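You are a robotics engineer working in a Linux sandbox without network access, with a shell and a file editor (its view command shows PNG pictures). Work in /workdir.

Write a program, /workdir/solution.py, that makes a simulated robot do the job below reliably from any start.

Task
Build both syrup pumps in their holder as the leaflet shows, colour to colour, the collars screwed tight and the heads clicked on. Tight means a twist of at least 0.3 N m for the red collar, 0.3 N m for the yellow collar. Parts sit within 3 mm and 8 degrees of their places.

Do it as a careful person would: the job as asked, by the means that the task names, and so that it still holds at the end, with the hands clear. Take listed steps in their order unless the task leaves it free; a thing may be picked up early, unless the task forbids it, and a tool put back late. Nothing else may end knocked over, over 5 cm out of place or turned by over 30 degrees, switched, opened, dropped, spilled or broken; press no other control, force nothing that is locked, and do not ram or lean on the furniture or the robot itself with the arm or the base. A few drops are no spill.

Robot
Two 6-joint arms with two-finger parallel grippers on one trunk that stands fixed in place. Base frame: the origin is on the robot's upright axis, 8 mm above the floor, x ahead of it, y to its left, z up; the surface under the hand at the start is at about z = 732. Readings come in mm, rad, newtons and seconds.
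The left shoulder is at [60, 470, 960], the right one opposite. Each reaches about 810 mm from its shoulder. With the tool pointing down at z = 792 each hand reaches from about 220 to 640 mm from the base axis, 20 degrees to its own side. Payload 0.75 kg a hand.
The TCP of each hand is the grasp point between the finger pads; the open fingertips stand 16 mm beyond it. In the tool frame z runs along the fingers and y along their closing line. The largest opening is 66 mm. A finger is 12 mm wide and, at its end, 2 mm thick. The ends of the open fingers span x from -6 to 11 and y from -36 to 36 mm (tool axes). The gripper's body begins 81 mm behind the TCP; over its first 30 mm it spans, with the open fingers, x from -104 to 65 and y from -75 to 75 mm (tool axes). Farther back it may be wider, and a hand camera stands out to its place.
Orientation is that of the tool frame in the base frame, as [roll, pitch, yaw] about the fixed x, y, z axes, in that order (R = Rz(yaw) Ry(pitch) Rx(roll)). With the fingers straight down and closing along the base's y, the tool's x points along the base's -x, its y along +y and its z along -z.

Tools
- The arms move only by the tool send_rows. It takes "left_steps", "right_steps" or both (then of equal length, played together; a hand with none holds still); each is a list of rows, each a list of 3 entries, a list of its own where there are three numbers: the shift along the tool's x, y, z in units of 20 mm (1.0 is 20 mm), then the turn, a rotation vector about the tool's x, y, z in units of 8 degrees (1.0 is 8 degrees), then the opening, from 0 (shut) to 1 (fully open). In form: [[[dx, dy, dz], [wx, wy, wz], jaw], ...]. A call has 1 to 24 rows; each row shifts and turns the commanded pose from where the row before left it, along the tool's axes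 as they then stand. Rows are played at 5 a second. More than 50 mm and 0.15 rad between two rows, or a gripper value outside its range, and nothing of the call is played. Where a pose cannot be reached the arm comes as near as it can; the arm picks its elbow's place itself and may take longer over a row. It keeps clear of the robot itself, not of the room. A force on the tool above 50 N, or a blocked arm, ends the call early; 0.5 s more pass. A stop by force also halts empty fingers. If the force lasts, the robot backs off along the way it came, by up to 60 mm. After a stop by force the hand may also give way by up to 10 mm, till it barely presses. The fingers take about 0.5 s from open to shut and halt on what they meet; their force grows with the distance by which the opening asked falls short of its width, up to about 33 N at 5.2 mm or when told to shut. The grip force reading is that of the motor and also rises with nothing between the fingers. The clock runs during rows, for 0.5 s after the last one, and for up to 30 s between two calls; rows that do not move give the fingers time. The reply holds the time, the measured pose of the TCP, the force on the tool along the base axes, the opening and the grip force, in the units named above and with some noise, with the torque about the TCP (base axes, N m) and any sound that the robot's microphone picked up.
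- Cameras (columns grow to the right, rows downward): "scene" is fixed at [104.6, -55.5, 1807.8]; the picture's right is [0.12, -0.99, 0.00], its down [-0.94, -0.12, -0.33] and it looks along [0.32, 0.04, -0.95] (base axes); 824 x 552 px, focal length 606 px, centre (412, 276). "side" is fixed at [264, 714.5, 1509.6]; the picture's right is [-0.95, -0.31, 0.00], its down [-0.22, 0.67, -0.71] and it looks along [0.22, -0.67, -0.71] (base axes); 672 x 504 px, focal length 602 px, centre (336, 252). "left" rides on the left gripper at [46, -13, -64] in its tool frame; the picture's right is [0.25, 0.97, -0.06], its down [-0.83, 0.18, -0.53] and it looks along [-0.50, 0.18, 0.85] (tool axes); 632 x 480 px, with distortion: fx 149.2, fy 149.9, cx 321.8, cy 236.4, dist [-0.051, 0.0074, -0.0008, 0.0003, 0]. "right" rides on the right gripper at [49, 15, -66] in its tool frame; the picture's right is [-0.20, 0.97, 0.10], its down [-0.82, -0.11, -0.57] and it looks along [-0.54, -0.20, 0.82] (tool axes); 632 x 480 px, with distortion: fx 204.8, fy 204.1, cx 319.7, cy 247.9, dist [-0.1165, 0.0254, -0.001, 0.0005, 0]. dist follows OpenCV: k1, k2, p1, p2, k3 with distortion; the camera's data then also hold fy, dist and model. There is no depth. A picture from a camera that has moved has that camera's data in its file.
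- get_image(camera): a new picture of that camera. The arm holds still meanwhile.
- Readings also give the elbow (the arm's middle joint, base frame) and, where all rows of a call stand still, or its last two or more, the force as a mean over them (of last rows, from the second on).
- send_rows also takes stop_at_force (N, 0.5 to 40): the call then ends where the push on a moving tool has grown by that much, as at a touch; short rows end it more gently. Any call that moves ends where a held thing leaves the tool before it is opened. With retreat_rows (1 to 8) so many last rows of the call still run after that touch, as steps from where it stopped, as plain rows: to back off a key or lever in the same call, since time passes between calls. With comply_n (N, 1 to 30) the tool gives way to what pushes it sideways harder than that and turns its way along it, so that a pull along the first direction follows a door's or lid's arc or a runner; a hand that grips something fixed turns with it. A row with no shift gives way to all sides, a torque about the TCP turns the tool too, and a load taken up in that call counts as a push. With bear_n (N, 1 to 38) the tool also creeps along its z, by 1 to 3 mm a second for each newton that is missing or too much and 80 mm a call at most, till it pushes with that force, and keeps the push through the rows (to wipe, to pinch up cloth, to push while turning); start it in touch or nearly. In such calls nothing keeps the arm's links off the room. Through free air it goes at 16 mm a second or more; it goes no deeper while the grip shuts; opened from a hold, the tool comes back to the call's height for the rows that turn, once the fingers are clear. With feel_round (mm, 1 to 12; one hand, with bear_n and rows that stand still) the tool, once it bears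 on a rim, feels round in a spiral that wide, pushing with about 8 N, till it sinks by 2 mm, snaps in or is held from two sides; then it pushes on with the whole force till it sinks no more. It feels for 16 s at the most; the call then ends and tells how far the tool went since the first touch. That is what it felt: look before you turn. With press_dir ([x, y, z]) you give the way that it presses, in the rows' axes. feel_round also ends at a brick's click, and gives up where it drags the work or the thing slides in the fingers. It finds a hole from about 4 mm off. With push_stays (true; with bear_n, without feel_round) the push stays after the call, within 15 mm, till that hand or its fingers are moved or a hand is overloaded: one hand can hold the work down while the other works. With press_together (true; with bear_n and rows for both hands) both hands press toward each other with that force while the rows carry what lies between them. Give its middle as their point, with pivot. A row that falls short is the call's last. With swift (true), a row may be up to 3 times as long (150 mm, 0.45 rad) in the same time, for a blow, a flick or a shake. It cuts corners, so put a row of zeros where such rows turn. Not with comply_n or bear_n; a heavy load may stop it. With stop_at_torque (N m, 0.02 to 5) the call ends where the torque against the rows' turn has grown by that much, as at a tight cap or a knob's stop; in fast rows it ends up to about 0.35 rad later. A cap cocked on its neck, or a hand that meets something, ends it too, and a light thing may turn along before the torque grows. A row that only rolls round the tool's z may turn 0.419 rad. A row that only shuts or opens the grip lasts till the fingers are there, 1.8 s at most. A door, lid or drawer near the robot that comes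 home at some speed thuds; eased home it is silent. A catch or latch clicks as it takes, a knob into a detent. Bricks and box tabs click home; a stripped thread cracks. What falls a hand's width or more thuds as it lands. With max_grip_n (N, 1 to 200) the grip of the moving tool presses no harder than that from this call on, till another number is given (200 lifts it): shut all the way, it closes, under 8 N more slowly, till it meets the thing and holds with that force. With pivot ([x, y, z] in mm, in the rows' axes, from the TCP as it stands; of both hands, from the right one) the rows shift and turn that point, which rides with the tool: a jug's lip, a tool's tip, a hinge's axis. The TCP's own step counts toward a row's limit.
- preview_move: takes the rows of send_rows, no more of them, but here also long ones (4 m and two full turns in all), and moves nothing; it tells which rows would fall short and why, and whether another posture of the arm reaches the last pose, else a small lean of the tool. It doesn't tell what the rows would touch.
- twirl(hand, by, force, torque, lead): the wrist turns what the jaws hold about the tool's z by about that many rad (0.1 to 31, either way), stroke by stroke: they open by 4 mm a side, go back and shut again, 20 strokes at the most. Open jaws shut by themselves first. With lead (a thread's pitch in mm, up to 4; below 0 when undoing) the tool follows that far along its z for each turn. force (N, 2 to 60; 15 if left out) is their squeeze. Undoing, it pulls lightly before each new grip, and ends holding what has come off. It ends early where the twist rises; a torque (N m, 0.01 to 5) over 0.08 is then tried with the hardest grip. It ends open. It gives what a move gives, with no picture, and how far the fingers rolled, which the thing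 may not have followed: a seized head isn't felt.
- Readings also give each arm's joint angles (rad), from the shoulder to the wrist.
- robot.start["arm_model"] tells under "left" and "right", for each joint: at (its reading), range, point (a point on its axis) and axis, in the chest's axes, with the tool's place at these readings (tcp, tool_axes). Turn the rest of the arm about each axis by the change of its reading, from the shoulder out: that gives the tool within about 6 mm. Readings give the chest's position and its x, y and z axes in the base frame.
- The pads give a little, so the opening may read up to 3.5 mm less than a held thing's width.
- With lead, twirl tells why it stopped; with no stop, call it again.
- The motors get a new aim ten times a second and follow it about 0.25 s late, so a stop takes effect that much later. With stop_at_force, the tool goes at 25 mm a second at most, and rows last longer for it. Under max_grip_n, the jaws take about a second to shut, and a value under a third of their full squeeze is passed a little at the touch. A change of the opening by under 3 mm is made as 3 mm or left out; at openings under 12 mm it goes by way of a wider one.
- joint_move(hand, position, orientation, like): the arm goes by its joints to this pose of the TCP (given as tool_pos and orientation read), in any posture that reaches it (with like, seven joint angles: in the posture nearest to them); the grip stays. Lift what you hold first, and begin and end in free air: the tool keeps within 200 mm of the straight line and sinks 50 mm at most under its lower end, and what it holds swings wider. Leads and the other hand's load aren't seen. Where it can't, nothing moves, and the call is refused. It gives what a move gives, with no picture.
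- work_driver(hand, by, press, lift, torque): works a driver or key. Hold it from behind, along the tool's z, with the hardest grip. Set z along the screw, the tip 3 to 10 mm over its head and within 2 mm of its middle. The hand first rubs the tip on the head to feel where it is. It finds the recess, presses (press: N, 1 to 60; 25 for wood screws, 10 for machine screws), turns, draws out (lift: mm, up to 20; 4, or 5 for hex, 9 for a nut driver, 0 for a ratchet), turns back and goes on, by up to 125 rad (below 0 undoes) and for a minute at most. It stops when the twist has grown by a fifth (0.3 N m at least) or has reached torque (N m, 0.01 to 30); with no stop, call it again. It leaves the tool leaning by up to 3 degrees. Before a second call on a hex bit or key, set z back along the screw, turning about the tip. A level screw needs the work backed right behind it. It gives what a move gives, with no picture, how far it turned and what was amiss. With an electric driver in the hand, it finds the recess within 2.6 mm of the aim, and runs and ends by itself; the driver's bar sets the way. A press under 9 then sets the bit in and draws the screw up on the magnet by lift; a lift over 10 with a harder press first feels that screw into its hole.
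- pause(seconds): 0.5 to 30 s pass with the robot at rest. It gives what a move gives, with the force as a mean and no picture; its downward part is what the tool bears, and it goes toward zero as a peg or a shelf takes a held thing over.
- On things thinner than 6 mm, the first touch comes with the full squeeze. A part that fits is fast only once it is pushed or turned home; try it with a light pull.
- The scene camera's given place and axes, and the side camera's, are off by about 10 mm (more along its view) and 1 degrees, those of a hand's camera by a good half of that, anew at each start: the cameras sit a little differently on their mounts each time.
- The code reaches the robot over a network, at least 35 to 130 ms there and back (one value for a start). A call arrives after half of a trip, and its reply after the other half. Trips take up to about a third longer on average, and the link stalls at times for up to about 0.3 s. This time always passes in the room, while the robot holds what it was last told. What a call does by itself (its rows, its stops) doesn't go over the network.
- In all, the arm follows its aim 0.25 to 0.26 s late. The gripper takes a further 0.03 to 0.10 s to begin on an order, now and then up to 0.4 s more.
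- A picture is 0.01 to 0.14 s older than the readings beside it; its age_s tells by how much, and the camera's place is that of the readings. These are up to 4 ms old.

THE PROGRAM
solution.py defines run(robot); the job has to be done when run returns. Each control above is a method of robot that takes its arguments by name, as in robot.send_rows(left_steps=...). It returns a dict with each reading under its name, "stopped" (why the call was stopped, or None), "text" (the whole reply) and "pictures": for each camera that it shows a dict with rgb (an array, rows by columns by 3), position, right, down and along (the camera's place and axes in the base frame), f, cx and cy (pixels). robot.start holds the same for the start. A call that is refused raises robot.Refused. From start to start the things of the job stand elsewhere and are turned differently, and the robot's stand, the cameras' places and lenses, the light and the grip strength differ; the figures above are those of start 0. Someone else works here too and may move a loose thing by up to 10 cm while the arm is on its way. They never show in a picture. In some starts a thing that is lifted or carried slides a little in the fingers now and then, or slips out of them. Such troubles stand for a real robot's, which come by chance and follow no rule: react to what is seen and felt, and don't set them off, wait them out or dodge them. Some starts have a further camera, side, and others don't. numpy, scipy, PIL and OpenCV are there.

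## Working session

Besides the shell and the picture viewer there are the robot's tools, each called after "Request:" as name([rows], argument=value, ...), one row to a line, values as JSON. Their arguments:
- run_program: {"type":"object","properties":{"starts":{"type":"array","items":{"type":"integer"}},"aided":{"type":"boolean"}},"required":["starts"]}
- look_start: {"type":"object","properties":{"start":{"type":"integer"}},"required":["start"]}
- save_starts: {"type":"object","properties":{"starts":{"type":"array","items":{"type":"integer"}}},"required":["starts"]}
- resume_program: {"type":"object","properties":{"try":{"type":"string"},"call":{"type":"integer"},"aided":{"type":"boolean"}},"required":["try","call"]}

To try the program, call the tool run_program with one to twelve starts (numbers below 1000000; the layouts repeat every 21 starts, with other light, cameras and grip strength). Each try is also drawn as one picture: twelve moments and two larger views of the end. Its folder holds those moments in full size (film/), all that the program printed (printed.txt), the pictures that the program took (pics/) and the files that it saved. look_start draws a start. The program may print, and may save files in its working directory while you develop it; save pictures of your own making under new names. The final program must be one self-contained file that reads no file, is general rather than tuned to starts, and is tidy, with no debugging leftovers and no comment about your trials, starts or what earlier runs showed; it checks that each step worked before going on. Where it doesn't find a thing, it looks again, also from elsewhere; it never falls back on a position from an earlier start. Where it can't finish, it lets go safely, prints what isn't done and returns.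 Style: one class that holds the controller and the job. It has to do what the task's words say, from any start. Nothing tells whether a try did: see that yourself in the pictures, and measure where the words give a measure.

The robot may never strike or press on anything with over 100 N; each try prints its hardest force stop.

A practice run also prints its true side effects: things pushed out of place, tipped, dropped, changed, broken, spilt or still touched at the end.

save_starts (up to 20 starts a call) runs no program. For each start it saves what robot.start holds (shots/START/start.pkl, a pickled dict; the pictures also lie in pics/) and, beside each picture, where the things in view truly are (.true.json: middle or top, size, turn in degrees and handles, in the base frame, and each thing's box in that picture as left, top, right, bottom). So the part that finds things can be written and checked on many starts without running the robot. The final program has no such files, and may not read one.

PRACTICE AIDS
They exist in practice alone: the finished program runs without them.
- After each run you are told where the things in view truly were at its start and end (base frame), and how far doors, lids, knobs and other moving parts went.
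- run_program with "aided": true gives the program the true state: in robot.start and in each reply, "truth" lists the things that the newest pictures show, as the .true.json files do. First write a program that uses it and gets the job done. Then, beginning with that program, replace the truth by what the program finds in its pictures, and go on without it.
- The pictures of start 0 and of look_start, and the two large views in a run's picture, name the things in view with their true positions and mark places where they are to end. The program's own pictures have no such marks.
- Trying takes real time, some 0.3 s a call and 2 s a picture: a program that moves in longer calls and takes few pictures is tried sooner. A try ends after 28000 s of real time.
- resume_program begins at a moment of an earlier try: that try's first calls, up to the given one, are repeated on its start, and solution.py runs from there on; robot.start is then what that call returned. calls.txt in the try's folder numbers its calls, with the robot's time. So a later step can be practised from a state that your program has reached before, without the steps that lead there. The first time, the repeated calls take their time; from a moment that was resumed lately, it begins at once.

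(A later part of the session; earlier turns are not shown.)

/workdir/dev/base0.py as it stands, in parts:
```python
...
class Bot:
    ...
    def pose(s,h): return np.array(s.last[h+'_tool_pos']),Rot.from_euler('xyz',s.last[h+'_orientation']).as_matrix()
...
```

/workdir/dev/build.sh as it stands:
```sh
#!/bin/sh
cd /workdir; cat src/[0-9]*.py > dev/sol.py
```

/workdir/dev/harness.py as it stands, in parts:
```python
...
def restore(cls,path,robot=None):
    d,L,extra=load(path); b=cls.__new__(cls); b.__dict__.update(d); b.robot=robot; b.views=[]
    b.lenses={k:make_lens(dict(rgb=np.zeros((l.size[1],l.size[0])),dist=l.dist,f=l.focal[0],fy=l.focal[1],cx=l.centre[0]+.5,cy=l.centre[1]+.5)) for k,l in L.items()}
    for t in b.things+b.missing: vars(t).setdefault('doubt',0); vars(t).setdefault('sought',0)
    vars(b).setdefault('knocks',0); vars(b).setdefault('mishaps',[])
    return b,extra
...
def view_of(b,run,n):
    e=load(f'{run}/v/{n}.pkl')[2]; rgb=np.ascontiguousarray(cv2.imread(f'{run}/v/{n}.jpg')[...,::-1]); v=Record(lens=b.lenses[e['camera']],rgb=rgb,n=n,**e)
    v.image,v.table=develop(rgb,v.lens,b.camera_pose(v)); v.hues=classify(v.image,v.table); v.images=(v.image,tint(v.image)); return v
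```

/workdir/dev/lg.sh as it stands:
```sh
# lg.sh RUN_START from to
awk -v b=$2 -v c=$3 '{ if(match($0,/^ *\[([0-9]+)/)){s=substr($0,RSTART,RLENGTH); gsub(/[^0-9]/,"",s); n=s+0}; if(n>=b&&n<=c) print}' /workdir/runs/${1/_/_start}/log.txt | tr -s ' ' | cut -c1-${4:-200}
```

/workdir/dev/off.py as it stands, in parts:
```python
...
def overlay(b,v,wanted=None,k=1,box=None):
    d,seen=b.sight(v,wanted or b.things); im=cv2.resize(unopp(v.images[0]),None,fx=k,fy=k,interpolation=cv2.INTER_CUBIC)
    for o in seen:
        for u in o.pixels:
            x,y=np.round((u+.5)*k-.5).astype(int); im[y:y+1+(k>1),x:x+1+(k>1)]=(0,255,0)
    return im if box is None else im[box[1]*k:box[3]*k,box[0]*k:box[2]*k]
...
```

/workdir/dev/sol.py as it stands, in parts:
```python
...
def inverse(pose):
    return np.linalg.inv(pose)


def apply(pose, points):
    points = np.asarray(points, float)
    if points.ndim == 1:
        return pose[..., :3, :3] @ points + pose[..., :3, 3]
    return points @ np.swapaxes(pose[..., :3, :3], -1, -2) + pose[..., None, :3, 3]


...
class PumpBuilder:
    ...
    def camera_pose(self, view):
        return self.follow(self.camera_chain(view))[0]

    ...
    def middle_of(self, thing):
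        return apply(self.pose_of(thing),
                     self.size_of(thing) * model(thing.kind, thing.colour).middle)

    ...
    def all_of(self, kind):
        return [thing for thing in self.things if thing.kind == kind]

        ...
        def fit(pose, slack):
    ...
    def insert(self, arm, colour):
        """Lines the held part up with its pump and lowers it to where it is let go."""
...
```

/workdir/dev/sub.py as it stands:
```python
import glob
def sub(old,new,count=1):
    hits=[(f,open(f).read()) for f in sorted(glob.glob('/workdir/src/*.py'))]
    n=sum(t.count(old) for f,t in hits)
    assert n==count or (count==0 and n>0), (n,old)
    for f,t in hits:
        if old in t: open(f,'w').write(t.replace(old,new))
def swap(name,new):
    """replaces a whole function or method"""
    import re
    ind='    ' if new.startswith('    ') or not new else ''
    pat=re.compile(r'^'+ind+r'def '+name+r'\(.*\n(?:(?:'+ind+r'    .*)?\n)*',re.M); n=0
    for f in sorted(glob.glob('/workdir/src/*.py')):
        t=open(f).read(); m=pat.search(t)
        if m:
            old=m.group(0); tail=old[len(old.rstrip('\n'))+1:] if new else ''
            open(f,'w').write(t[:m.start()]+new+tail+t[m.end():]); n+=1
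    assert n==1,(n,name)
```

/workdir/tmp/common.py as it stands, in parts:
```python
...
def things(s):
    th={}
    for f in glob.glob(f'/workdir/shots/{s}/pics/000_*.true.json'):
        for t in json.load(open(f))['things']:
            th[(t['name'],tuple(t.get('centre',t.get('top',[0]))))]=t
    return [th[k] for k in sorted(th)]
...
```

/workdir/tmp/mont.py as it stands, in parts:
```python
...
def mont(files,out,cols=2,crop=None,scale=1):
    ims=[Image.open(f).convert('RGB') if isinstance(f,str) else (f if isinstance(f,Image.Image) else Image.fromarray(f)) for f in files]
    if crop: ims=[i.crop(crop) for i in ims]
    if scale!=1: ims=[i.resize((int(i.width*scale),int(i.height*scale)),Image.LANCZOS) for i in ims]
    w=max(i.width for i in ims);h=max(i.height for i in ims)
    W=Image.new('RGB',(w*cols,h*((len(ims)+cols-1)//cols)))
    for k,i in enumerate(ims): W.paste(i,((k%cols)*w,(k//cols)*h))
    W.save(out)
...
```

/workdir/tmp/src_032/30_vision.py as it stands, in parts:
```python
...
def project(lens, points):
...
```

View /workdir/runs/034_start101/film.png

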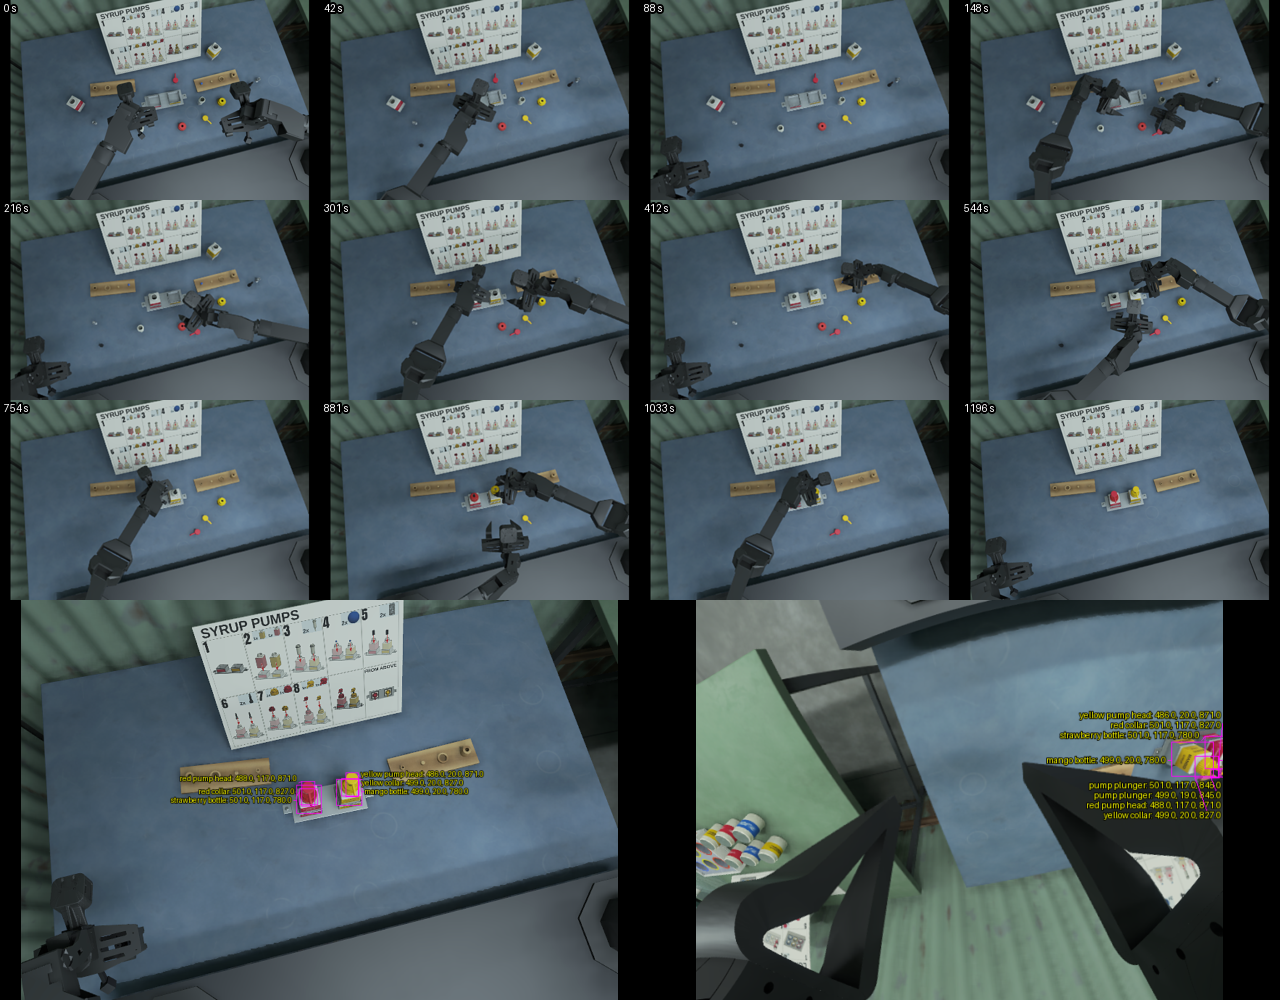

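```bash
cd /workdir && export OPENBLAS_NUM_THREADS=1; python - <<'E'
import sys; sys.path.insert(0,'/workdir/dev')
from sub import sub, swap
sub('''        if not any(fit(before, slack) for slack in (0.4, 1.5, 4)) and thing.arm and len(views) > 1:
''','''        sure = any(fit(before, slack) for slack in (0.4, 1.5, 4))
        if thing.arm and thing.kind != 'ball' and len(views) > 1 and not sure:
''')
E
sh dev/build.sh; cat dev/summ.py; rm -rf runs/00[2-9]*/pics runs/01*/pics runs/02[0-7]*/pics; du -sh runs
```

```text
import sys,glob,re
# summ.py RUN : troubles only
for d in sorted(glob.glob(f'/workdir/runs/{sys.argv[1]}*'),key=lambda d:int(d.split('start')[-1])):
    L=open(d+'/log.txt').read().split('\n'); out=[]; step=''; last=''
    for l in L:
        l=re.sub(' +',' ',l)
        m=re.match(r'\[\d+ \d+s\]',l)
        if m: last=m.group(0)
        if 'CHECKPOINT' in l: step=l.replace('CHECKPOINT ',''); continue
        bad=(not m and l.strip() and 'heard: snap' not in l and not l.startswith('END')) or 'no vantage' in l or '!!' in l
        k=re.search(r'look\d ([\d.]+).*moved ([\d.]+) ([\d.]+)',l)
        if k and (float(k[1])<.3 or float(k[2])>4.5): bad=True
        k=re.search(r'find ([\d.]+)',l)
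        if k and 0<float(k[1])<.45 or k and not step and 'MISSING' in l: bad=True
        if 'lower' in l and (l.count('N')>14 or max(map(int,re.findall(r'/(-?\d+)N',l)),default=0)>14): bad=True
        if bad:
            if step: out.append('-- '+step); step=None
            out.append('   '+(l if m else last+' '+l)[:210])
    print('=====',d.split('/')[-1],last,L[-2]); lim=int(sys.argv[2]) if len(sys.argv)>2 else 25
    print('\n'.join(out if len(out)<=lim else out[:lim-3]+[f'   ... {len(out)-lim}']+out[-3:]))
7.1G	runs
```

Request:
run_program(starts=[55,56,57,58,59,60], aided=true)

```text
start 55: the program ran to its end; ended at 1399 s after 884 calls; force stops 0; side effects: none; picture: runs/035_start55/film.png
truly, at the start (base frame, mm): strawberry bottle middle [613.0, -72.0, 786.0], turned -76.0 degrees; pump barrel middle [702.0, 307.0, 788.0], turned -67.0 degrees; valve ball middle [517.0, 177.0, 763.0], turned -97.0 degrees; pump spring middle [348.0, 299.0, 753.0], turned -42.0 degrees; pump plunger middle [526.0, 120.0, 749.0], turned 180.0 degrees; mango bottle middle [652.0, 457.0, 786.0], turned 59.0 degrees; pump barrel middle [495.0, -64.0, 792.0], turned -16.0 degrees; valve ball middle [587.0, -247.0, 763.0], turned -96.0 degrees; pump spring middle [451.0, -366.0, 753.0], turned 168.0 degrees; pump plunger middle [459.0, -320.0, 764.0], turned 83.0 degrees; red collar middle [387.0, -66.0, 752.0], turned -46.0 degrees; red pump head middle [402.0, -221.0, 749.0], turned 24.0 degrees; yellow collar middle [341.0, -189.0, 752.0], turned 4.0 degrees; yellow pump head middle [351.0, 70.0, 749.0], turned 162.0 degrees; drying rack middle [528.0, 265.0, 755.0], turned -97.0 degrees; drying rack middle [579.0, -335.0, 755.0], turned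 -96.0 degrees
truly, at the end (base frame, mm): strawberry bottle middle [500.0, 39.0, 790.0], turned -95.0 degrees; pump barrel middle [500.0, 39.0, 801.0], turned -95.0 degrees; valve ball middle [500.0, 39.0, 792.0], turned -99.0 degrees; pump spring middle [500.0, 38.0, 817.0], turned -118.0 degrees; pump plunger middle [500.0, 39.0, 860.0], turned 97.0 degrees; mango bottle middle [493.0, -64.0, 790.0], turned -5.0 degrees; pump barrel middle [494.0, -64.0, 800.0], turned -19.0 degrees; pump spring middle [495.0, -64.0, 817.0], turned 132.0 degrees; pump plunger middle [494.0, -64.0, 860.0], turned 164.0 degrees; red collar middle [500.0, 39.0, 841.0], turned -68.0 degrees; red pump head middle [486.0, 40.0, 887.0], turned -94.0 degrees; yellow collar middle [493.0, -64.0, 841.0], turned 42.0 degrees; yellow pump head middle [479.0, -63.0, 887.0], turned -93.0 degrees

start 56: the program ran to its end; ended at 1342 s after 872 calls; force stops 0; side effects: none; picture: runs/035_start56/film.png
truly, at the start (base frame, mm): strawberry bottle middle [362.0, 250.0, 780.0], turned 176.0 degrees; pump barrel middle [361.0, 182.0, 782.0], turned -57.0 degrees; valve ball middle [585.0, 220.0, 760.0], turned -86.0 degrees; pump spring middle [582.0, 133.0, 750.0], turned 131.0 degrees; pump plunger middle [488.0, 489.0, 760.0], turned -170.0 degrees; mango bottle middle [693.0, -286.0, 780.0], turned 162.0 degrees; pump barrel middle [597.0, -42.0, 782.0], turned -113.0 degrees; valve ball middle [417.0, -24.0, 760.0], turned -53.0 degrees; pump spring middle [568.0, 94.0, 744.0], turned -86.0 degrees; pump plunger middle [420.0, 0.0, 770.0], turned 69.0 degrees; red collar middle [435.0, 258.0, 749.0], turned 43.0 degrees; red pump head middle [332.0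, 95.0, 746.0], turned 136.0 degrees; yellow collar middle [505.0, -308.0, 749.0], turned -146.0 degrees; yellow pump head middle [517.0, 588.0, 746.0], turned 144.0 degrees; drying rack middle [465.0, -87.0, 752.0], turned -53.0 degrees; drying rack middle [579.0, 299.0, 752.0], turned -86.0 degrees
truly, at the end (base frame, mm): strawberry bottle middle [507.0, 155.0, 784.0], turned -176.0 degrees; pump barrel middle [506.0, 155.0, 793.0], turned -51.0 degrees; pump spring middle [514.0, 64.0, 808.0], turned 117.0 degrees; pump plunger middle [507.0, 155.0, 846.0], turned -175.0 degrees; mango bottle middle [514.0, 63.0, 784.0], turned -176.0 degrees; pump barrel middle [514.0, 64.0, 793.0], turned 45.0 degrees; pump spring middle [506.0, 155.0, 808.0], turned -160.0 degrees; pump plunger middle [514.0, 63.0, 846.0], turned 48.0 degrees; red collar middle [507.0, 155.0, 829.0], turned -9.0 degrees; red pump head middle [494.0, 154.0, 871.0], turned -86.0 degrees; yellow collar middle [514.0, 63.0, 829.0], turned 75.0 degrees; yellow pump head middle [501.0, 63.0, 871.0], turned -86.0 degrees

start 57: the program ran to its end; ended at 1205 s after 817 calls; force stops 0; side effects: none; picture: runs/035_start57/film.png
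truly, at the start (base frame, mm): strawberry bottle middle [381.0, 45.0, 797.0], turned -9.0 degrees; pump barrel middle [341.0, 228.0, 799.0], turned 53.0 degrees; valve ball middle [524.0, 221.0, 773.0], turned -112.0 degrees; pump spring middle [484.0, 361.0, 762.0], turned -146.0 degrees; pump plunger middle [474.0, 264.0, 774.0], turned 116.0 degrees; mango bottle middle [432.0, -441.0, 797.0], turned -42.0 degrees; pump barrel middle [636.0, -408.0, 809.0], turned 62.0 degrees; valve ball middle [531.0, -236.0, 773.0], turned -64.0 degrees; pump spring middle [494.0, -144.0, 755.0], turned -168.0 degrees; pump plunger middle [331.0, -335.0, 774.0], turned -49.0 degrees; red collar middle [641.0, 149.0, 761.0], turned -99.0 degrees; red pump head middle [618.0, 58.0, 758.0], turned -62.0 degrees; yellow collar middle [587.0, -112.0, 761.0], turned -159.0 degrees; yellow pump head middle [412.0, -292.0, 758.0], turned -26.0 degrees; drying rack middle [572.0, -318.0, 764.0], turned -64.0 degrees; drying rack middle [558.0, 305.0, 764.0], turned -112.0 degrees
truly, at the end (base frame, mm): strawberry bottle middle [497.0, 54.0, 801.0], turned -5.0 degrees; pump barrel middle [497.0, 55.0, 811.0], turned 22.0 degrees; pump spring middle [496.0, 56.0, 829.0], turned -156.0 degrees; pump plunger middle [497.0, 54.0, 873.0], turned 114.0 degrees; mango bottle middle [489.0, -52.0, 801.0], turned -5.0 degrees; pump barrel middle [489.0, -52.0, 811.0], turned 100.0 degrees; valve ball middle [489.0, -52.0, 803.0], turned -47.0 degrees; pump spring middle [489.0, -52.0, 829.0], turned -56.0 degrees; pump plunger middle [489.0, -52.0, 873.0], turned -88.0 degrees; red collar middle [497.0, 54.0, 853.0], turned -174.0 degrees; red pump head middle [482.0, 56.0, 901.0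], turned -94.0 degrees; yellow collar middle [489.0, -52.0, 853.0], turned 15.0 degrees; yellow pump head middle [475.0, -51.0, 901.0], turned -94.0 degrees; drying rack middle [572.0, -318.0, 764.0], turned -64.0 degrees

start 58: the program ran to its end; ended at 1375 s after 886 calls; force stops 0; side effects: none; picture: runs/035_start58/film.png
truly, at the start (base frame, mm): strawberry bottle middle [361.0, 137.0, 777.0], turned -38.0 degrees; pump barrel middle [434.0, 81.0, 779.0], turned 8.0 degrees; valve ball middle [499.0, 246.0, 756.0], turned -105.0 degrees; pump spring middle [595.0, 316.0, 746.0], turned -9.0 degrees; pump plunger middle [373.0, 310.0, 757.0], turned 83.0 degrees; mango bottle middle [464.0, -157.0, 777.0], turned 121.0 degrees; pump barrel middle [529.0, -51.0, 782.0], turned 157.0 degrees; pump spring middle [601.0, 21.0, 746.0], turned -153.0 degrees; pump plunger middle [580.0, -363.0, 757.0], turned 20.0 degrees; red collar middle [376.0, 470.0, 745.0], turned 35.0 degrees; red pump head middle [401.0, -24.0, 742.0], turned -174.0 degrees; yellow collar middle [326.0, -200.0, 745.0], turned -115.0 degrees; yellow pump head middle [293.0, -113.0, 742.0], turned 57.0 degrees; drying rack middle [561.0, -194.0, 748.0], turned -82.0 degrees; drying rack middle [520.0, 324.0, 748.0], turned -105.0 degrees
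truly, at the end (base frame, mm): strawberry bottle middle [518.0, 83.0, 781.0], turned 0.0 degrees; pump barrel middle [518.0, -11.0, 790.0], turned -57.0 degrees; valve ball middle [517.0, 83.0, 782.0], turned -99.0 degrees; pump spring middle [517.0, 82.0, 805.0], turned -17.0 degrees; pump plunger middle [518.0, 82.0, 845.0], turned 164.0 degrees; mango bottle middle [518.0, -12.0, 781.0], turned 91.0 degrees; pump barrel middle [517.0, 83.0, 790.0], turned -159.0 degrees; pump spring middle [518.0, -11.0, 805.0], turned -178.0 degrees; pump plunger middle [519.0, -12.0, 845.0], turned 132.0 degrees; red collar middle [518.0, 83.0, 827.0], turned 122.0 degrees; red pump head middle [505.0, 82.0, 870.0], turned -90.0 degrees; yellow collar middle [518.0, -12.0, 827.0], turned 7.0 degrees; yellow pump head middle [506.0, -12.0, 870.0], turned -89.0 degrees; drying rack middle [520.0, 324.0, 748.0], turned -105.0 degrees

start 59: the program ran to its end; ended at 1183 s after 809 calls; force stops 0; side effects: none; picture: runs/035_start59/film.png
truly, at the start (base frame, mm): strawberry bottle middle [573.0, 482.0, 776.0], turned -42.0 degrees; pump barrel middle [380.0, 208.0, 778.0], turned -40.0 degrees; valve ball middle [613.0, 220.0, 755.0], turned -97.0 degrees; pump spring middle [467.0, 417.0, 745.0], turned -127.0 degrees; pump plunger middle [357.0, 405.0, 756.0], turned 44.0 degrees; mango bottle middle [680.0, -233.0, 776.0], turned 118.0 degrees; pump barrel middle [440.0, -93.0, 778.0], turned 66.0 degrees; valve ball middle [534.0, -131.0, 755.0], turned -89.0 degrees; pump spring middle [489.0, -413.0, 745.0], turned 44.0 degrees; pump plunger middle [474.0, -367.0, 756.0], turned -69.0 degrees; red collar middle [352.0, 18.0, 744.0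], turned 26.0 degrees; red pump head middle [596.0, -14.0, 741.0], turned 78.0 degrees; yellow collar middle [424.0, -202.0, 744.0], turned 78.0 degrees; yellow pump head middle [354.0, -107.0, 741.0], turned -57.0 degrees; drying rack middle [536.0, -213.0, 747.0], turned -89.0 degrees; drying rack middle [623.0, 302.0, 747.0], turned -97.0 degrees
truly, at the end (base frame, mm): strawberry bottle middle [502.0, 118.0, 780.0], turned -93.0 degrees; pump barrel middle [502.0, 118.0, 790.0], turned -45.0 degrees; pump spring middle [502.0, 117.0, 805.0], turned -148.0 degrees; pump plunger middle [502.0, 117.0, 845.0], turned -31.0 degrees; mango bottle middle [499.0, 20.0, 780.0], turned 177.0 degrees; pump barrel middle [498.0, 20.0, 790.0], turned 89.0 degrees; pump spring middle [498.0, 21.0, 805.0], turned 35.0 degrees; pump plunger middle [498.0, 20.0, 845.0], turned -115.0 degrees; red collar middle [502.0, 118.0, 827.0], turned -170.0 degrees; red pump head middle [489.0, 118.0, 871.0], turned -92.0 degrees; yellow collar middle [499.0, 20.0, 827.0], turned 88.0 degrees; yellow pump head middle [485.0, 21.0, 871.0], turned -92.0 degrees

start 60: the program ran to its end; ended at 2304 s after 958 calls; force stops 0; side effects: none; picture: runs/035_start60/film.png
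truly, at the start (base frame, mm): strawberry bottle middle [308.0, 445.0, 785.0], turned 122.0 degrees; pump barrel middle [272.0, 198.0, 787.0], turned -174.0 degrees; valve ball middle [565.0, 238.0, 762.0], turned -65.0 degrees; pump spring middle [622.0, 294.0, 751.0], turned 83.0 degrees; pump plunger middle [416.0, 305.0, 763.0], turned 79.0 degrees; mango bottle middle [709.0, -188.0, 785.0], turned -92.0 degrees; pump barrel middle [488.0, -322.0, 787.0], turned -164.0 degrees; valve ball middle [549.0, -148.0, 762.0], turned -71.0 degrees; pump spring middle [478.0, -18.0, 751.0], turned 4.0 degrees; pump plunger middle [404.0, -96.0, 763.0], turned 74.0 degrees; red collar middle [606.0, -16.0, 750.0], turned 31.0 degrees; red pump head middle [465.0, 101.0, 747.0], turned -159.0 degrees; yellow collar middle [613.0, -82.0, 750.0], turned -175.0 degrees; yellow pump head middle [256.0, 261.0, 747.0], turned -1.0 degrees; drying rack middle [579.0, -233.0, 754.0], turned -71.0 degrees; drying rack middle [527.0, 319.0, 754.0], turned -65.0 degrees
truly, at the end (base frame, mm): strawberry bottle middle [528.0, 87.0, 789.0], turned 96.0 degrees; pump barrel middle [528.0, 87.0, 800.0], turned 114.0 degrees; pump spring middle [527.0, 88.0, 817.0], turned -4.0 degrees; pump plunger middle [416.0, 305.0, 763.0], turned 79.0 degrees; mango bottle middle [538.0, -18.0, 789.0], turned -85.0 degrees; pump barrel middle [539.0, -19.0, 800.0], turned 152.0 degrees; valve ball middle [539.0, -19.0, 791.0], turned -90.0 degrees; pump spring middle [478.0, -18.0, 751.0], turned 4.0 degrees; pump plunger middle [404.0, -96.0, 763.0], turned 74.0 degrees; red collar middle [359.0, 16.0, 750.0], turned -6.0 degrees; red pump head middle [465.0, 101.0, 747.0], turned -159.0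 degrees; yellow collar middle [613.0, -82.0, 750.0], turned -175.0 degrees; yellow pump head middle [256.0, 261.0, 747.0], turned -1.0 degrees; drying rack middle [526.0, 319.0, 754.0], turned -65.0 degrees
```

```bash
cd /workdir; python dev/summ.py 035 25 | cut -c1-230
```

```text
===== 035_start55 [880 1384s] END cpu 203 MB 451
   [39 86s] find 0.00 plunger MISSING
-- [39 86s] bottle red 1
   [39 86s] !! look_for plunger [0. 0. 0.]
   [91 246s] find 0.30 plunger at [542.7 95.9 5.3] ax [ 0.7 86.6] ERR [-17. -2.8 8.4]
-- [384 670s] plunger red 1
   [396 692s] look1 0.83 [0.0, 0.0, 0.83] plunger at [541.9 91.8 31.8] ax [ 1.6 81.1] ERR [-11.6 -0.4 4. ] moved 5.6 3.4
-- [812 1256s] head yellow 1
   [817 1273s] look1 0.00 [0.0, 0.0, 0.0] head at [357.6 58.1 0.4] ax [-0.2 0.2] yaw -108 ERR [ -7.6 -92.9 3. ] tyaw 161.0 moved 0.0 0.0
   [817 1273s] yellow head: the head is not where it was seen; trying again
-- [818 1275s] head yellow 2
   [818 1275s] !! look_for head [358. 58. 0.]
   [880 1384s] Both pumps are built.
===== 035_start56 [868 1326s] END cpu 162 MB 464
-- [39 86s] bottle red 1
   [51 133s] look1 0.56 [0.56, 0.54, 0.55] spring at [556.6 97.6 34.6] ax [84.5 5.3] ERR [ 0.7 -2.9 1.5] moved 5.5 1.0
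-- [163 302s] barrel yellow 1
   [181 332s] look2 0.26 [0.26, 0.26, 0.29, 0.19, 0.28, 0.32, 0.2, 0.21, 0.22, 0.32, 0.28] barrel at [514.8 67.2 118.4] ax [-0.1 0. ] ERR [ 1.3 -4.2 -0.2] moved 0.2 0.1
   [197 348s] yellow barrel: the barrel did not go in; trying again
-- [198 352s] barrel yellow 2
   [202 360s] look2 0.67 [0.67, 0.66, 0.68, 0.18, 0.68, 0.71, 0.21, 0.59, 0.71, 0.71, 0.68] barrel at [511. 62.4 118.1] ax [2.8 3.7] ERR [ 0.7 -3.4 -0.9] moved 6.5 4.5
   [219 379s] yellow barrel: the barrel did not go in; trying again
-- [220 383s] barrel yellow 3
   [229 402s] look2 0.28 [0.28, 0.28, 0.28, 0.29, 0.3, 0.26, 0.28, 0.24, 0.29, 0.28, 0.28] barrel at [306.9 -57.5 13.2] ax [ 0.1 -0.2] ERR [-1. -2.4 -1. ] moved 0.2 0.3
   [237 411s] look2 0.00 [0.0, 0.0, 0.0] barrel at [305.6 -59.1 0. ] ax [0. 0.] ERR [ 51.4 23.1 -30.7] moved 0.0 0.0
-- [237 411s] barrel yellow 4
   [237 411s] !! look_for barrel [306. -59. 0.]
   [268 494s] look1 0.28 [0.28, 0.25, 0.3] barrel at [319.5 -58.6 27.3] ax [51.8 34.9] ERR [ 0.6 -3.5 0.1] moved 1.3 0.7
-- [623 993s] collar yellow 1
   [626 1003s] look1 0.29 [0.29, 0.29, 0.29] collar at [ 506.1 -304.9 0.3] ax [0. 0.1] ERR [-1.1 -3.1 -0.7] moved 0.3 0.0
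   [628 1005s] look1 0.23 [0.23, 0.23, 0.24] collar at [ 506.1 -304.8 0.3] ax [0. 0.1] ERR [-1.1 -3.2 -0.8] moved 0.1 0.0
   [633 1011s] look1 0.18 [0.18, 0.17, 0.18] collar at [ 504.3 -304.2 24. ] ax [ 0.5 -0. ] ERR [-1.4 -3.8 -0.4] moved 0.5 0.2
-- [823 1262s] head yellow 1
   [868 1326s] Both pumps are built.
===== 035_start57 [814 1193s] END cpu 166 MB 433
-- [394 614s] collar red 1
   [536 816s]  [537] left hand out of reach, approached as far as the arm can: row 1 (row 1: the arm can't take that pose from this posture; short by 0.0 mm and 0.07 rad)
-- [773 1136s] head yellow 1
   [814 1193s] Both pumps are built.
===== 035_start58 [883 1362s] END cpu 191 MB 464
-- [153 299s] barrel red 1
   [165 322s] look1 0.00 [0.0, 0.0, 0.0] barrel at [324. 63.4 25.7] ax [ 0.2 -0.2] ERR [ 1.8 -25.2 -2.1] moved 0.0 0.0
   [182 347s] look2 0.00 [0.0, 0.0, 0.0, 0.22, 0.0, 0.0, 0.28, 0.0, 0.0, 0.15, 0.15] barrel at [516.1 111.9 22.8] ax [-0.4 0.2] ERR [ 3.3 -29.1 -2.2] moved 0.0 0.0
-- [186 351s] barrel yellow 1
   [211 390s] yellow barrel: the barrel did not go in; trying again
-- [265 469s] ball yellow 1
   [304 531s] look2 0.25 [0.25, 0.25, 0.26] barrel at [518.7 16.8 11.5] ax [0.3 0.1] ERR [ -0. -29.8 -1.2] moved 0.2 0.3
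-- [304 531s] spring red 1
   [329 574s] look2 0.21 [0.21, 0.21, 0.25, 0.25, 0.25, 0.26, 0.2, 0.17, 0.25, 0.26, 0.27] spring at [515.2 112.5 95.5] ax [ 0. -0.1] ERR [ 2.8 -28.5 -0.5] moved 0.1 0.1
   [334 578s] find 0.00 spring MISSING
-- [394 666s] plunger yellow 1
   [428 712s] look2 0.48 [0.33, 0.35, 0.33, 0.43, 0.43, 0.32, 0.43, 0.48, 0.33, 0.24, 0.24] plunger at [520.7 17.9 82. ] ax [-4.5 -1.9] ERR [ -1.7 -30.1 5.5] moved 6.4 4.7
   [432 716s] look2 0.67 [0.67, 0.67, 0.68] plunger at [517.7 18. 86.9] ax [-0.2 -1.8] ERR [ -0.6 -30.2 0.6] moved 5.7 4.4
-- [575 923s] collar yellow 1
   [668 1061s] look1 0.28 [0.28, 0.27, 0.27] collar at [518.9 16.8 85.9] ax [ 0.3 -0.1] ERR [ -0. -29.8 -1.2] moved 0.5 0.4
   [679 1075s] look1 0.28 [0.23, 0.28, 0.26] collar at [518.5 17.3 85.5] ax [ 0.3 -0.2] ERR [ -0.6 -29.2 -1.8] moved 0.7 0.1
   [690 1090s] look1 0.25 [0.25, 0.24, 0.22] collar at [518.1 17.8 85. ] ax [ 0.2 -0. ] ERR [ -0.1 -29.8 -1.4] moved 0.8 0.2
   [701 1104s] look1 0.18 [0.18, 0.19, 0.2] collar at [518.4 17.2 85. ] ax [ 0.3 -0.3] ERR [ 0.5 -30.1 -2.3] moved 0.8 0.3
   [712 1118s] look1 0.16 [0.16, 0.21, 0.22] collar at [518.5 17.2 85. ] ax [ 0.5 -0.4] ERR [ 0.3 -30.1 -2.3] moved 0.1 0.6
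   [723 1132s] look1 0.13 [0.13, 0.21, 0.2] collar at [518.3 17.6 84.9] ax [ 0.5 -0.2] ERR [ 0.5 -29.5 -3.2] moved 0.4 0.1
   [734 1146s] look1 0.20 [0.2, 0.2, 0.21] collar at [518.2 17.3 83.3] ax [ 0.5 -0.4] ERR [ 0.7 -30.2 -1.6] moved 1.7 0.3
   [746 1161s] look1 0.16 [0.16, 0.16, 0.16] collar at [517.8 17.7 83.2] ax [ 0.6 -0.4] ERR [ 0.1 -29.7 -2.5] moved 0.6 0.3
   ... 7
   [861 1340s] look2 0.24 [0.24, 0.24, 0.24, 0.04, 0.25, 0.13, 0.02, 0.22, 0.19, 0.25, 0.25] head at [517.8 16.1 163.2] ax [-0.6 -0. ] yaw 2 ERR [ 0.7 -29.5 -1.3] tyaw -89.0 moved 0.2 0.5
   [865 1344s] look2 0.28 [0.28, 0.27, 0.27, 0.02, 0.27, 0.24, 0.04, 0.2, 0.14, 0.27, 0.27] head at [517.8 15.6 140.4] ax [-0.1 0.6] yaw 2 ERR [ -0.4 -29.2 -1.6] tyaw -89.0 moved 0.0 0.1
   [883 1362s] Both pumps are built.
===== 035_start59 [806 1171s] END cpu 146 MB 423
-- [66 158s] bottle red 2
   [71 175s] look1 0.00 [0.0, 0.0, 0.0] bottle at [573.9 480.1 0.3] ax [-0.3 -0.3] yaw 48 ERR [-2.7 93.1 0.4] tyaw -43.0 moved 0.0 0.0
   [71 175s] red bottle: the bottle is not where it was seen; trying again
-- [72 177s] bottle red 3
   [72 177s] !! look_for bottle [574. 480. 0.]
-- [333 540s] spring yellow 1
   [360 581s] look2 0.47 [0.37, 0.38, 0.38, 0.4, 0.39, 0.42, 0.43, 0.38, 0.47, 0.39, 0.39] spring at [498.4 18. 87.3] ax [2.7 3.1] ERR [-3.1 -0.8 6.4] moved 5.8 3.5
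   [365 585s] find 0.00 spring MISSING
-- [764 1123s] head yellow 1
   [806 1171s] Both pumps are built.
===== 035_start60 [958 2304s] END cpu 526 MB 509
-- [147 262s] barrel red 1
   [178 310s] look2 0.65 [0.51, 0.58, 0.48, 0.64, 0.64, 0.46, 0.49, 0.63, 0.4, 0.65, 0.65] barrel at [535.7 66.2 23.1] ax [-2.4 1. ] ERR [-5.6 19.9 1.1] moved 6.4 3.0
   [178 310s] red barrel: the barrel did not go in; trying again
-- [179 314s] barrel red 2
   [183 321s] look2 0.55 [0.55, 0.54, 0.53, 0.54, 0.52, 0.35, 0.23, 0.47, 0.53, 0.28, 0.28] barrel at [525.5 74.6 127.8] ax [ 1.8 -3.5] ERR [-3.1 18.5 1.5] moved 6.7 3.7
-- [309 478s] spring red 1
   [337 522s] red spring: the spring fell beside its barrel; trying again
-- [338 526s] spring red 2
   [338 526s] red spring: no hand can take the spring as it lies; trying again
-- [338 526s] spring red 3
   [338 526s] !! look_for spring [569. 111. 8.]
   [357 580s] find 0.44 spring at [572.1 -7.4 6.6] ax [ 4.2 -84.3] ERR [-95.2 4.8 11.1]
   [357 580s] red spring: no hand can take the spring as it lies; trying again
-- [357 580s] spring red 4
   [357 580s] !! look_for spring [572. -7. 7.]
   [373 628s] find 0.00 spring MISSING
   [426 757s] find 0.44 spring at [572.4 -18.7 10.1] ax [ 6. -80.8] ERR [-96. 16. 8.5]
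   [426 757s] red spring: no hand can take the spring as it lies; trying again
-- [426 757s] spring red 5
   [426 757s] !! look_for spring [572. -19. 10.]
   [442 827s] find 0.00 spring MISSING
   [495 958s] find 0.44 spring at [572.1 -17. 9.6] ax [ 6.3 -82.8] ERR [-95.8 14.4 8.2]
   ... 39
   [905 2175s] find 0.00 spring MISSING
   [958 2304s] red spring: no hand can take the spring as it lies; trying again
   [958 2304s] Stopped: too many setbacks. Not done: red spring, yellow spring, red plunger, yellow plunger, red collar, yellow collar, red head, yellow head
```

```bash
cd /workdir && export OPENBLAS_NUM_THREADS=1; (bash dev/lg.sh 035_56 177 220 260; bash dev/lg.sh 035_58 198 228 260) | sed -E 's/\[[0-9., ]{30,}\]/[..]/'; python dev/show.py 110 035_56:barrel:180p,181p 035_58:barrel:165p,181p,182p 035_56:collar:633p 035_58:collar:723p 035_58:head:861p
```

```text
[177 323s] look1 0.83 [0.83] barrel at [596.6 -38.4 26.5] ax [ 0.6 -0.4] ERR [ 0.8 -4.3 -0.4] moved 0.1 0.9
[181 332s] look2 0.26 [..] barrel at [514.8 67.2 118.4] ax [-0.1 0. ] ERR [ 1.3 -4.2 -0.2] moved 0.2 0.1
[185 336s] look2 0.52 [..] barrel at [513.9 65. 64.8] ax [0.3 0.2] ERR [ 1.9 -3.2 0.3] moved 0.5 0.4
[190 342s] settle [ 1.1 -1.4 -0.9] -> [-0.8 0.2 -1.1] 5
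[195 348s] lower 35.1/2N 27.6/3N 16.8/1N 8.2/2N -0.1/2N xy [ 0.1 -0.5]
[197 348s] look2 0.53 [..] barrel at [517.5 70.6 21.6] ax [-1.7 -1.8] ERR [-0.1 -5.2 -0.5] moved 4.1 2.4
yellow barrel: the barrel did not go in; trying again
[198 352s] CHECKPOINT barrel yellow 2
[202 360s] look2 0.67 [..] barrel at [511. 62.4 118.1] ax [2.8 3.7] ERR [ 0.7 -3.4 -0.9] moved 6.5 4.5
[206 366s] look2 0.61 [..] barrel at [512. 65.2 65.1] ax [0.3 0.5] ERR [ 1.7 -2.6 -1. ] moved 1.3 0.7
[212 373s] settle [-0.5 -1.2 -0.7] -> [ 0. -0.2 -1. ] 6
[217 379s] lower 34.7/3N 25.6/1N 14.7/3N 5.2/2N 0.4/1N xy [-0.2 -0.1]
[219 379s] look2 0.73 [..] barrel at [512.3 63.9 22.1] ax [0.8 2.2] ERR [ 2. -1.6 -0.9] moved 4.4 2.4
yellow barrel: the barrel did not go in; trying again
[220 383s] CHECKPOINT barrel yellow 3
[200 377s] look2 0.54 [..] barrel at [517.2 18.4 118.6] ax [ 0.2 -0. ] ERR [ 0.7 -29.3 -1.9] moved 0.5 0.2
[204 382s] look2 0.52 [..] barrel at [519.6 18.1 68.4] ax [-0.5 -0.3] ERR [ 0.8 -29.9 -1.7] moved 0.4 0.5
[204 382s] settle [0.3 0.4 1.1] -> [0.3 0.4 1.1] 0
[209 390s] lower 39.2/2N 28.8/2N 18.7/2N 10.2/2N 0.1/3N xy [-1.8 -0. ]
[211 390s] look2 0.68 [0.52, 0.36, 0.68] barrel at [515.5 16. 22.7] ax [-0.3 0.1] ERR [ 2.8 -29. -2.9] moved 2.4 0.6
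yellow barrel: the barrel did not go in; trying again
[212 393s] CHECKPOINT barrel yellow 2
[217 406s] look2 0.30 [..] barrel at [521.3 16.2 119.5] ax [ 0.6 -0.1] ERR [ 1.2 -30.1 -2.7] moved 1.5 0.7
[221 412s] look2 0.33 [..] barrel at [518.7 17. 66.5] ax [-0.3 0. ] ERR [ 1.6 -30. -2.6] moved 0.5 0.4
[221 412s] settle [ 0.2 -0.4 -0.8] -> [ 0.2 -0.4 -0.8] 0
[228 422s] lower 35.5/2N 26.9/3N 24.6/7N 24.5/11N 15.9/2N 7.0/3N 0.6/3N xy [-2.1 -0.1]
```

View /workdir/tmp/a.png

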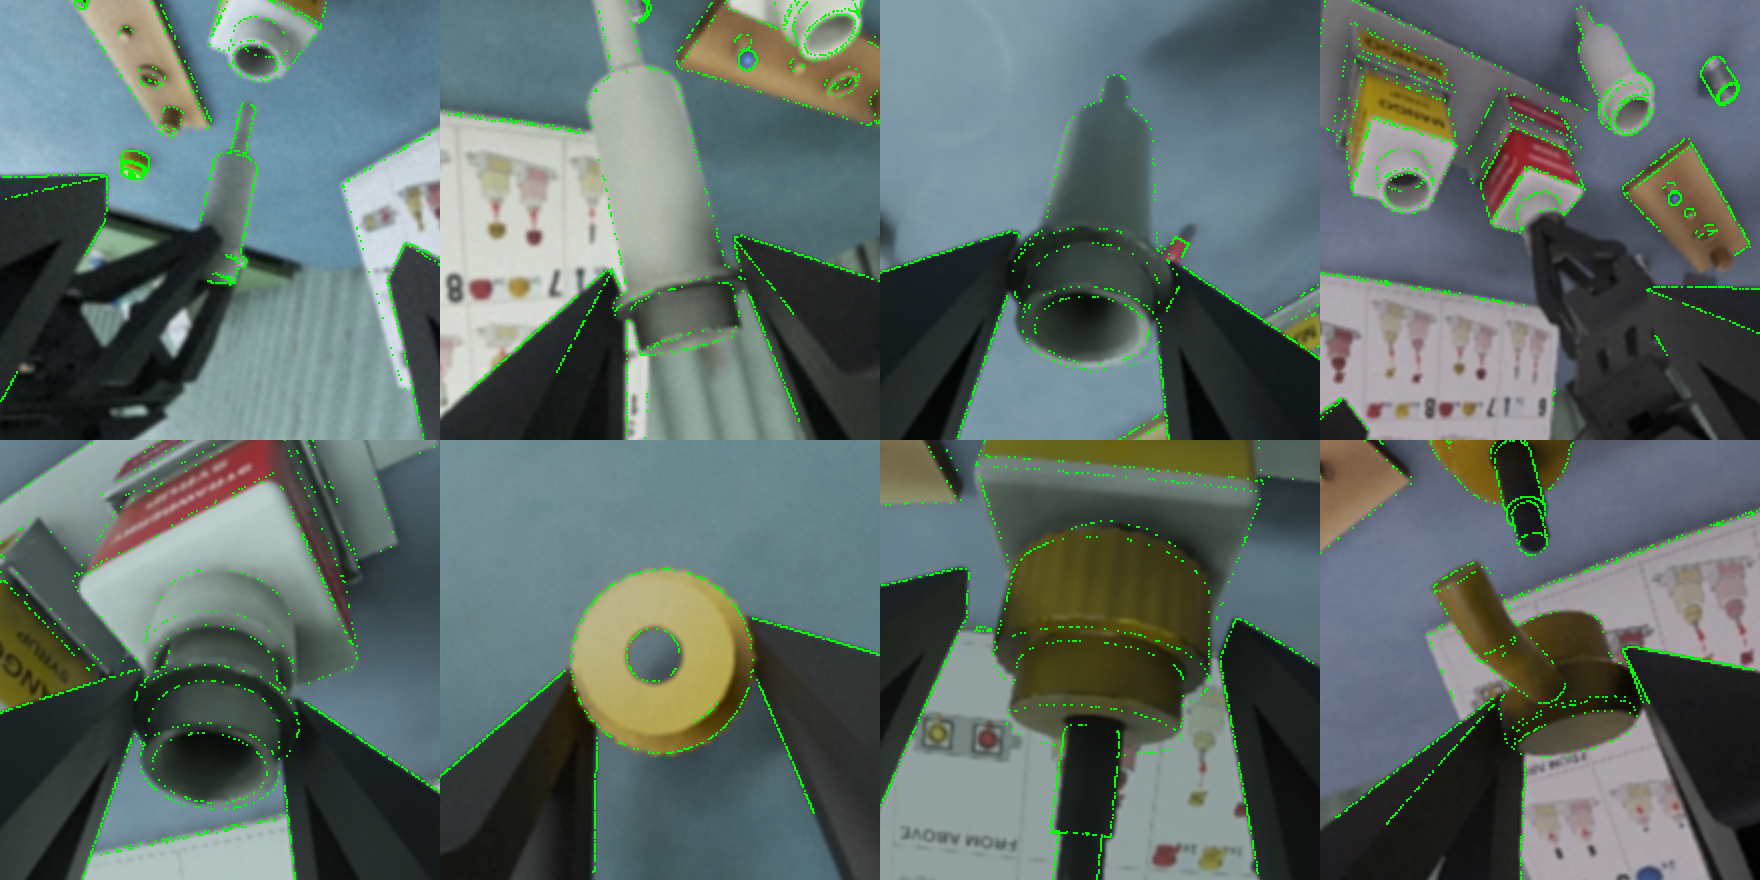

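```bash
cd /workdir && export OPENBLAS_NUM_THREADS=1; sed -n 1,100p src/30_vision.py; bash dev/lg.sh 035_60 326 338 200; cat > tmp/fs.py <<'E'
import sys; sys.path[:0]=['/workdir/dev','/workdir/tmp']
from harness import *
run='/workdir/runs/035_start60'; ims=[]
for ck,ns in ((338,(335,336,337)),(357,None)):
    b,_=restore(PumpBuilder,f'{run}/ck_{ck}.pkl'); t=[x for x in b.missing if x.kind=='spring'][0]; print(t.pose[:3,3],apply(inverse(b.all_of('holder')[0].pose),b.middle_of(t))/b.scale)
    b.things.append(t)
    for n in ns or sorted(int(f[:-4]) for f in os.listdir(run+'/v') if f.endswith('jpg') and 340<int(f[:-4])<=357)[1:]:
        v=view_of(b,run,n); u=np.clip(project(v.lens,apply(inverse(b.camera_pose(v)),b.middle_of(t))),55,v.lens.size-55).astype(int)
        ims.append(overlay(b,v,[t],4,(u[0]-55,u[1]-55,u[0]+55,u[1]+55)))
mont(ims,'/workdir/tmp/a.png',4)
E
python tmp/fs.py
```

```text
# ---------------------------------------------------------------- drawing and matching

FINE = 2                                                     # rays per pixel, each way
HUES = ('blue', 'red', 'yellow', 'wood', 'dark', 'pale', 'table')
TABLE, UNSEEN, EXPLAINED = 6, 7, 8                           # two indices, and a flag on one
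OPPONENT = np.array([[1 / 3, 1 / 3, 1 / 3], [0.6, -0.6, 0], [0.3, 0.3, -0.6]])


def make_lens(picture):
    height, width = picture['rgb'].shape[:2]
    lens = Record(size=np.array([width, height]), dist=np.array(picture.get('dist', np.zeros(5))),
                  focal=np.array([picture['f'], picture.get('fy', picture['f'])]),
                  centre=np.array([picture['cx'], picture['cy']]) - 0.5)
    grid = np.stack(np.meshgrid(np.arange(width), np.arange(height)), -1).reshape(-1, 2)
    rays = unproject(lens, grid).reshape(height, width, 3).astype(F32)
    lens.rays = cv2.resize(rays, None, fx=FINE, fy=FINE)
    lens.widest = 1.1 * (rays[..., :2] ** 2).sum(-1).max()
    return lens


def given_pose(picture):
    """The camera pose that a picture's data state."""
    left, _, right = np.linalg.svd(np.c_[picture['right'], picture['down'], picture['along']])
    pose = shift(picture['position'])
    pose[:3, :3] = left @ right
    return pose


def unproject(lens, pixels):
    flat = ((pixels - lens.centre) / lens.focal).reshape(-1, 1, 2)
    flat = cv2.undistortPointsIter(flat, np.eye(3), lens.dist, None, None, (1, 25, 0))[:, 0]
    return np.c_[flat, np.ones(len(flat))]


def project(lens, points):
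    depth = np.maximum(points[..., 2], 0.01)
    x, y = points[..., 0] / depth, points[..., 1] / depth
    shrink = np.sqrt(lens.widest / np.maximum(x * x + y * y, lens.widest))
    x, y = x * shrink, y * shrink
    k1, k2, p1, p2, k3 = lens.dist
    r = x * x + y * y
    gain = 1 + r * (k1 + r * (k2 + r * k3))
    return np.stack([x * gain + 2 * p1 * x * y + p2 * (r + 2 * x * x),
                     y * gain + 2 * p2 * x * y + p1 * (r + 2 * y * y)],
                    -1) * lens.focal + lens.centre


def pixel_box(lens, points, margin):
    """The pixels that a convex set of points in the camera's frame can cover."""
    if points[:, 2].max() < 3:
        return np.zeros(2, int), np.zeros(2, int)
    pixels = project(lens, chords(points, 7) if np.ptp(points, axis=0).max()
                     > 0.3 * points[:, 2].min() else points)
    return (np.clip(pixels.min(0) - margin, 0, lens.size).astype(int),
            np.clip(pixels.max(0) + margin + 1, 0, lens.size).astype(int))


def sample(image, pixels):
    return cv2.remap(image, pixels.astype(F32), None, cv2.INTER_LINEAR,
                     borderMode=cv2.BORDER_REPLICATE)


def ground_spots(lens, camera, stride):
    """Where the rays through a picture's pixels meet the plane of the table top."""
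    rays = lens.rays[::stride * FINE, ::stride * FINE] @ camera[:3, :3].T
    return camera[:2, 3] + rays[..., :2] * camera[2, 3] / np.maximum(-rays[..., 2:], 1e-3)


def develop(rgb, lens, camera):
    """A picture in opponent colours at a standard brightness, and the table's colour in it."""
    few = rgb[::4, ::4].reshape(-1, 3) + 1.0
    on_table = (abs(ground_spots(lens, camera, 4) - (550, 0)) < (320, 600)).all(-1).ravel()
    few = few[on_table] if on_table.sum() > 100 else few
    few = few[few[:, 2] >= 0.5 * np.percentile(few[:, 2], 70)]
    blueness = few[:, 2] / few[:, 0]
    table = np.median(few[blueness >= np.percentile(blueness, 85) - 0.08], 0)
    gain = 95 / table.mean()
    return cv2.GaussianBlur(cv2.transform(rgb * F32(gain), OPPONENT), (0, 0), 0.6), table * gain


def classify(image, table):
    """The index in HUES of each pixel, judged against the table's colour."""
    rgb = np.maximum(cv2.transform(image, inverse(OPPONENT * table)), 0)
    red, green, blue = cv2.split(np.log(rgb + 0.1))
    warm, pink, light = red - blue, red - green, (red + green + blue) / 3
    return np.argmax([warm < -0.17, (pink > 0.35) & (pink > 0.65 * warm),
                      (warm > 0.5) & (pink < 0.33 * warm), warm > 0.5,
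                      light < np.where(warm > 0.04, -0.4, -0.7), warm > 0.12, warm <= 0.12],
                     0).astype(np.uint8)


def tint(image):
    """A picture with its shading played down: bright steel stands out only by its greyness."""
    light = image[..., :1] + 15
    return np.dstack([35 * np.log(light), 330 * image[..., 1:] / light])


def gradients(image):
    return np.dstack([cv2.Sobel(image, -1, 1, 0, scale=1 / 8),
                      cv2.Sobel(image, -1, 0, 1, scale=1 / 8)])
[328 516s] look2 0.71 [0.71] spring at [530.3 69. 120.1] ax [0.2 0.3] ERR [-3.3 17.9 1. ] moved 0.0 0.3
[328 516s] settle [-0.2 0.4 -0.5] -> [-0.2 0.4 -0.5] 0
[330 519s] lower 6.3/2N 0.3/3N xy [0.6 0.9]
[332 519s] look2 0.43 [0.43, 0.43, 0.44, 0.4, 0.44, 0.43, 0.2, 0.5, 0.49, 0.51, 0.42] spring at [531.3 68.4 106.5] ax [-0.2 0.1] ERR [-3.2 18.6 1.7] moved 0.2 0.1
[337 522s] find 0.59 spring at [568.9 110.7 8. ] ax [-81.3 -4.9] ERR [-26.5 -21.4 76.6]
red spring: the spring fell beside its barrel; trying again
[338 526s] CHECKPOINT spring red 2
[338 526s] plan spring red -inf left tilt 83 g22 None 2.4s
red spring: no hand can take the spring as it lies; trying again
[338 526s] CHECKPOINT spring red 3
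[338 526s] !! look_for spring [569. 111. 8.]
[568.88 110.7    7.99] [24.35 87.04  5.32]
[572.06  -7.36   6.64] [ 32.06 -39.79   4.73]
```

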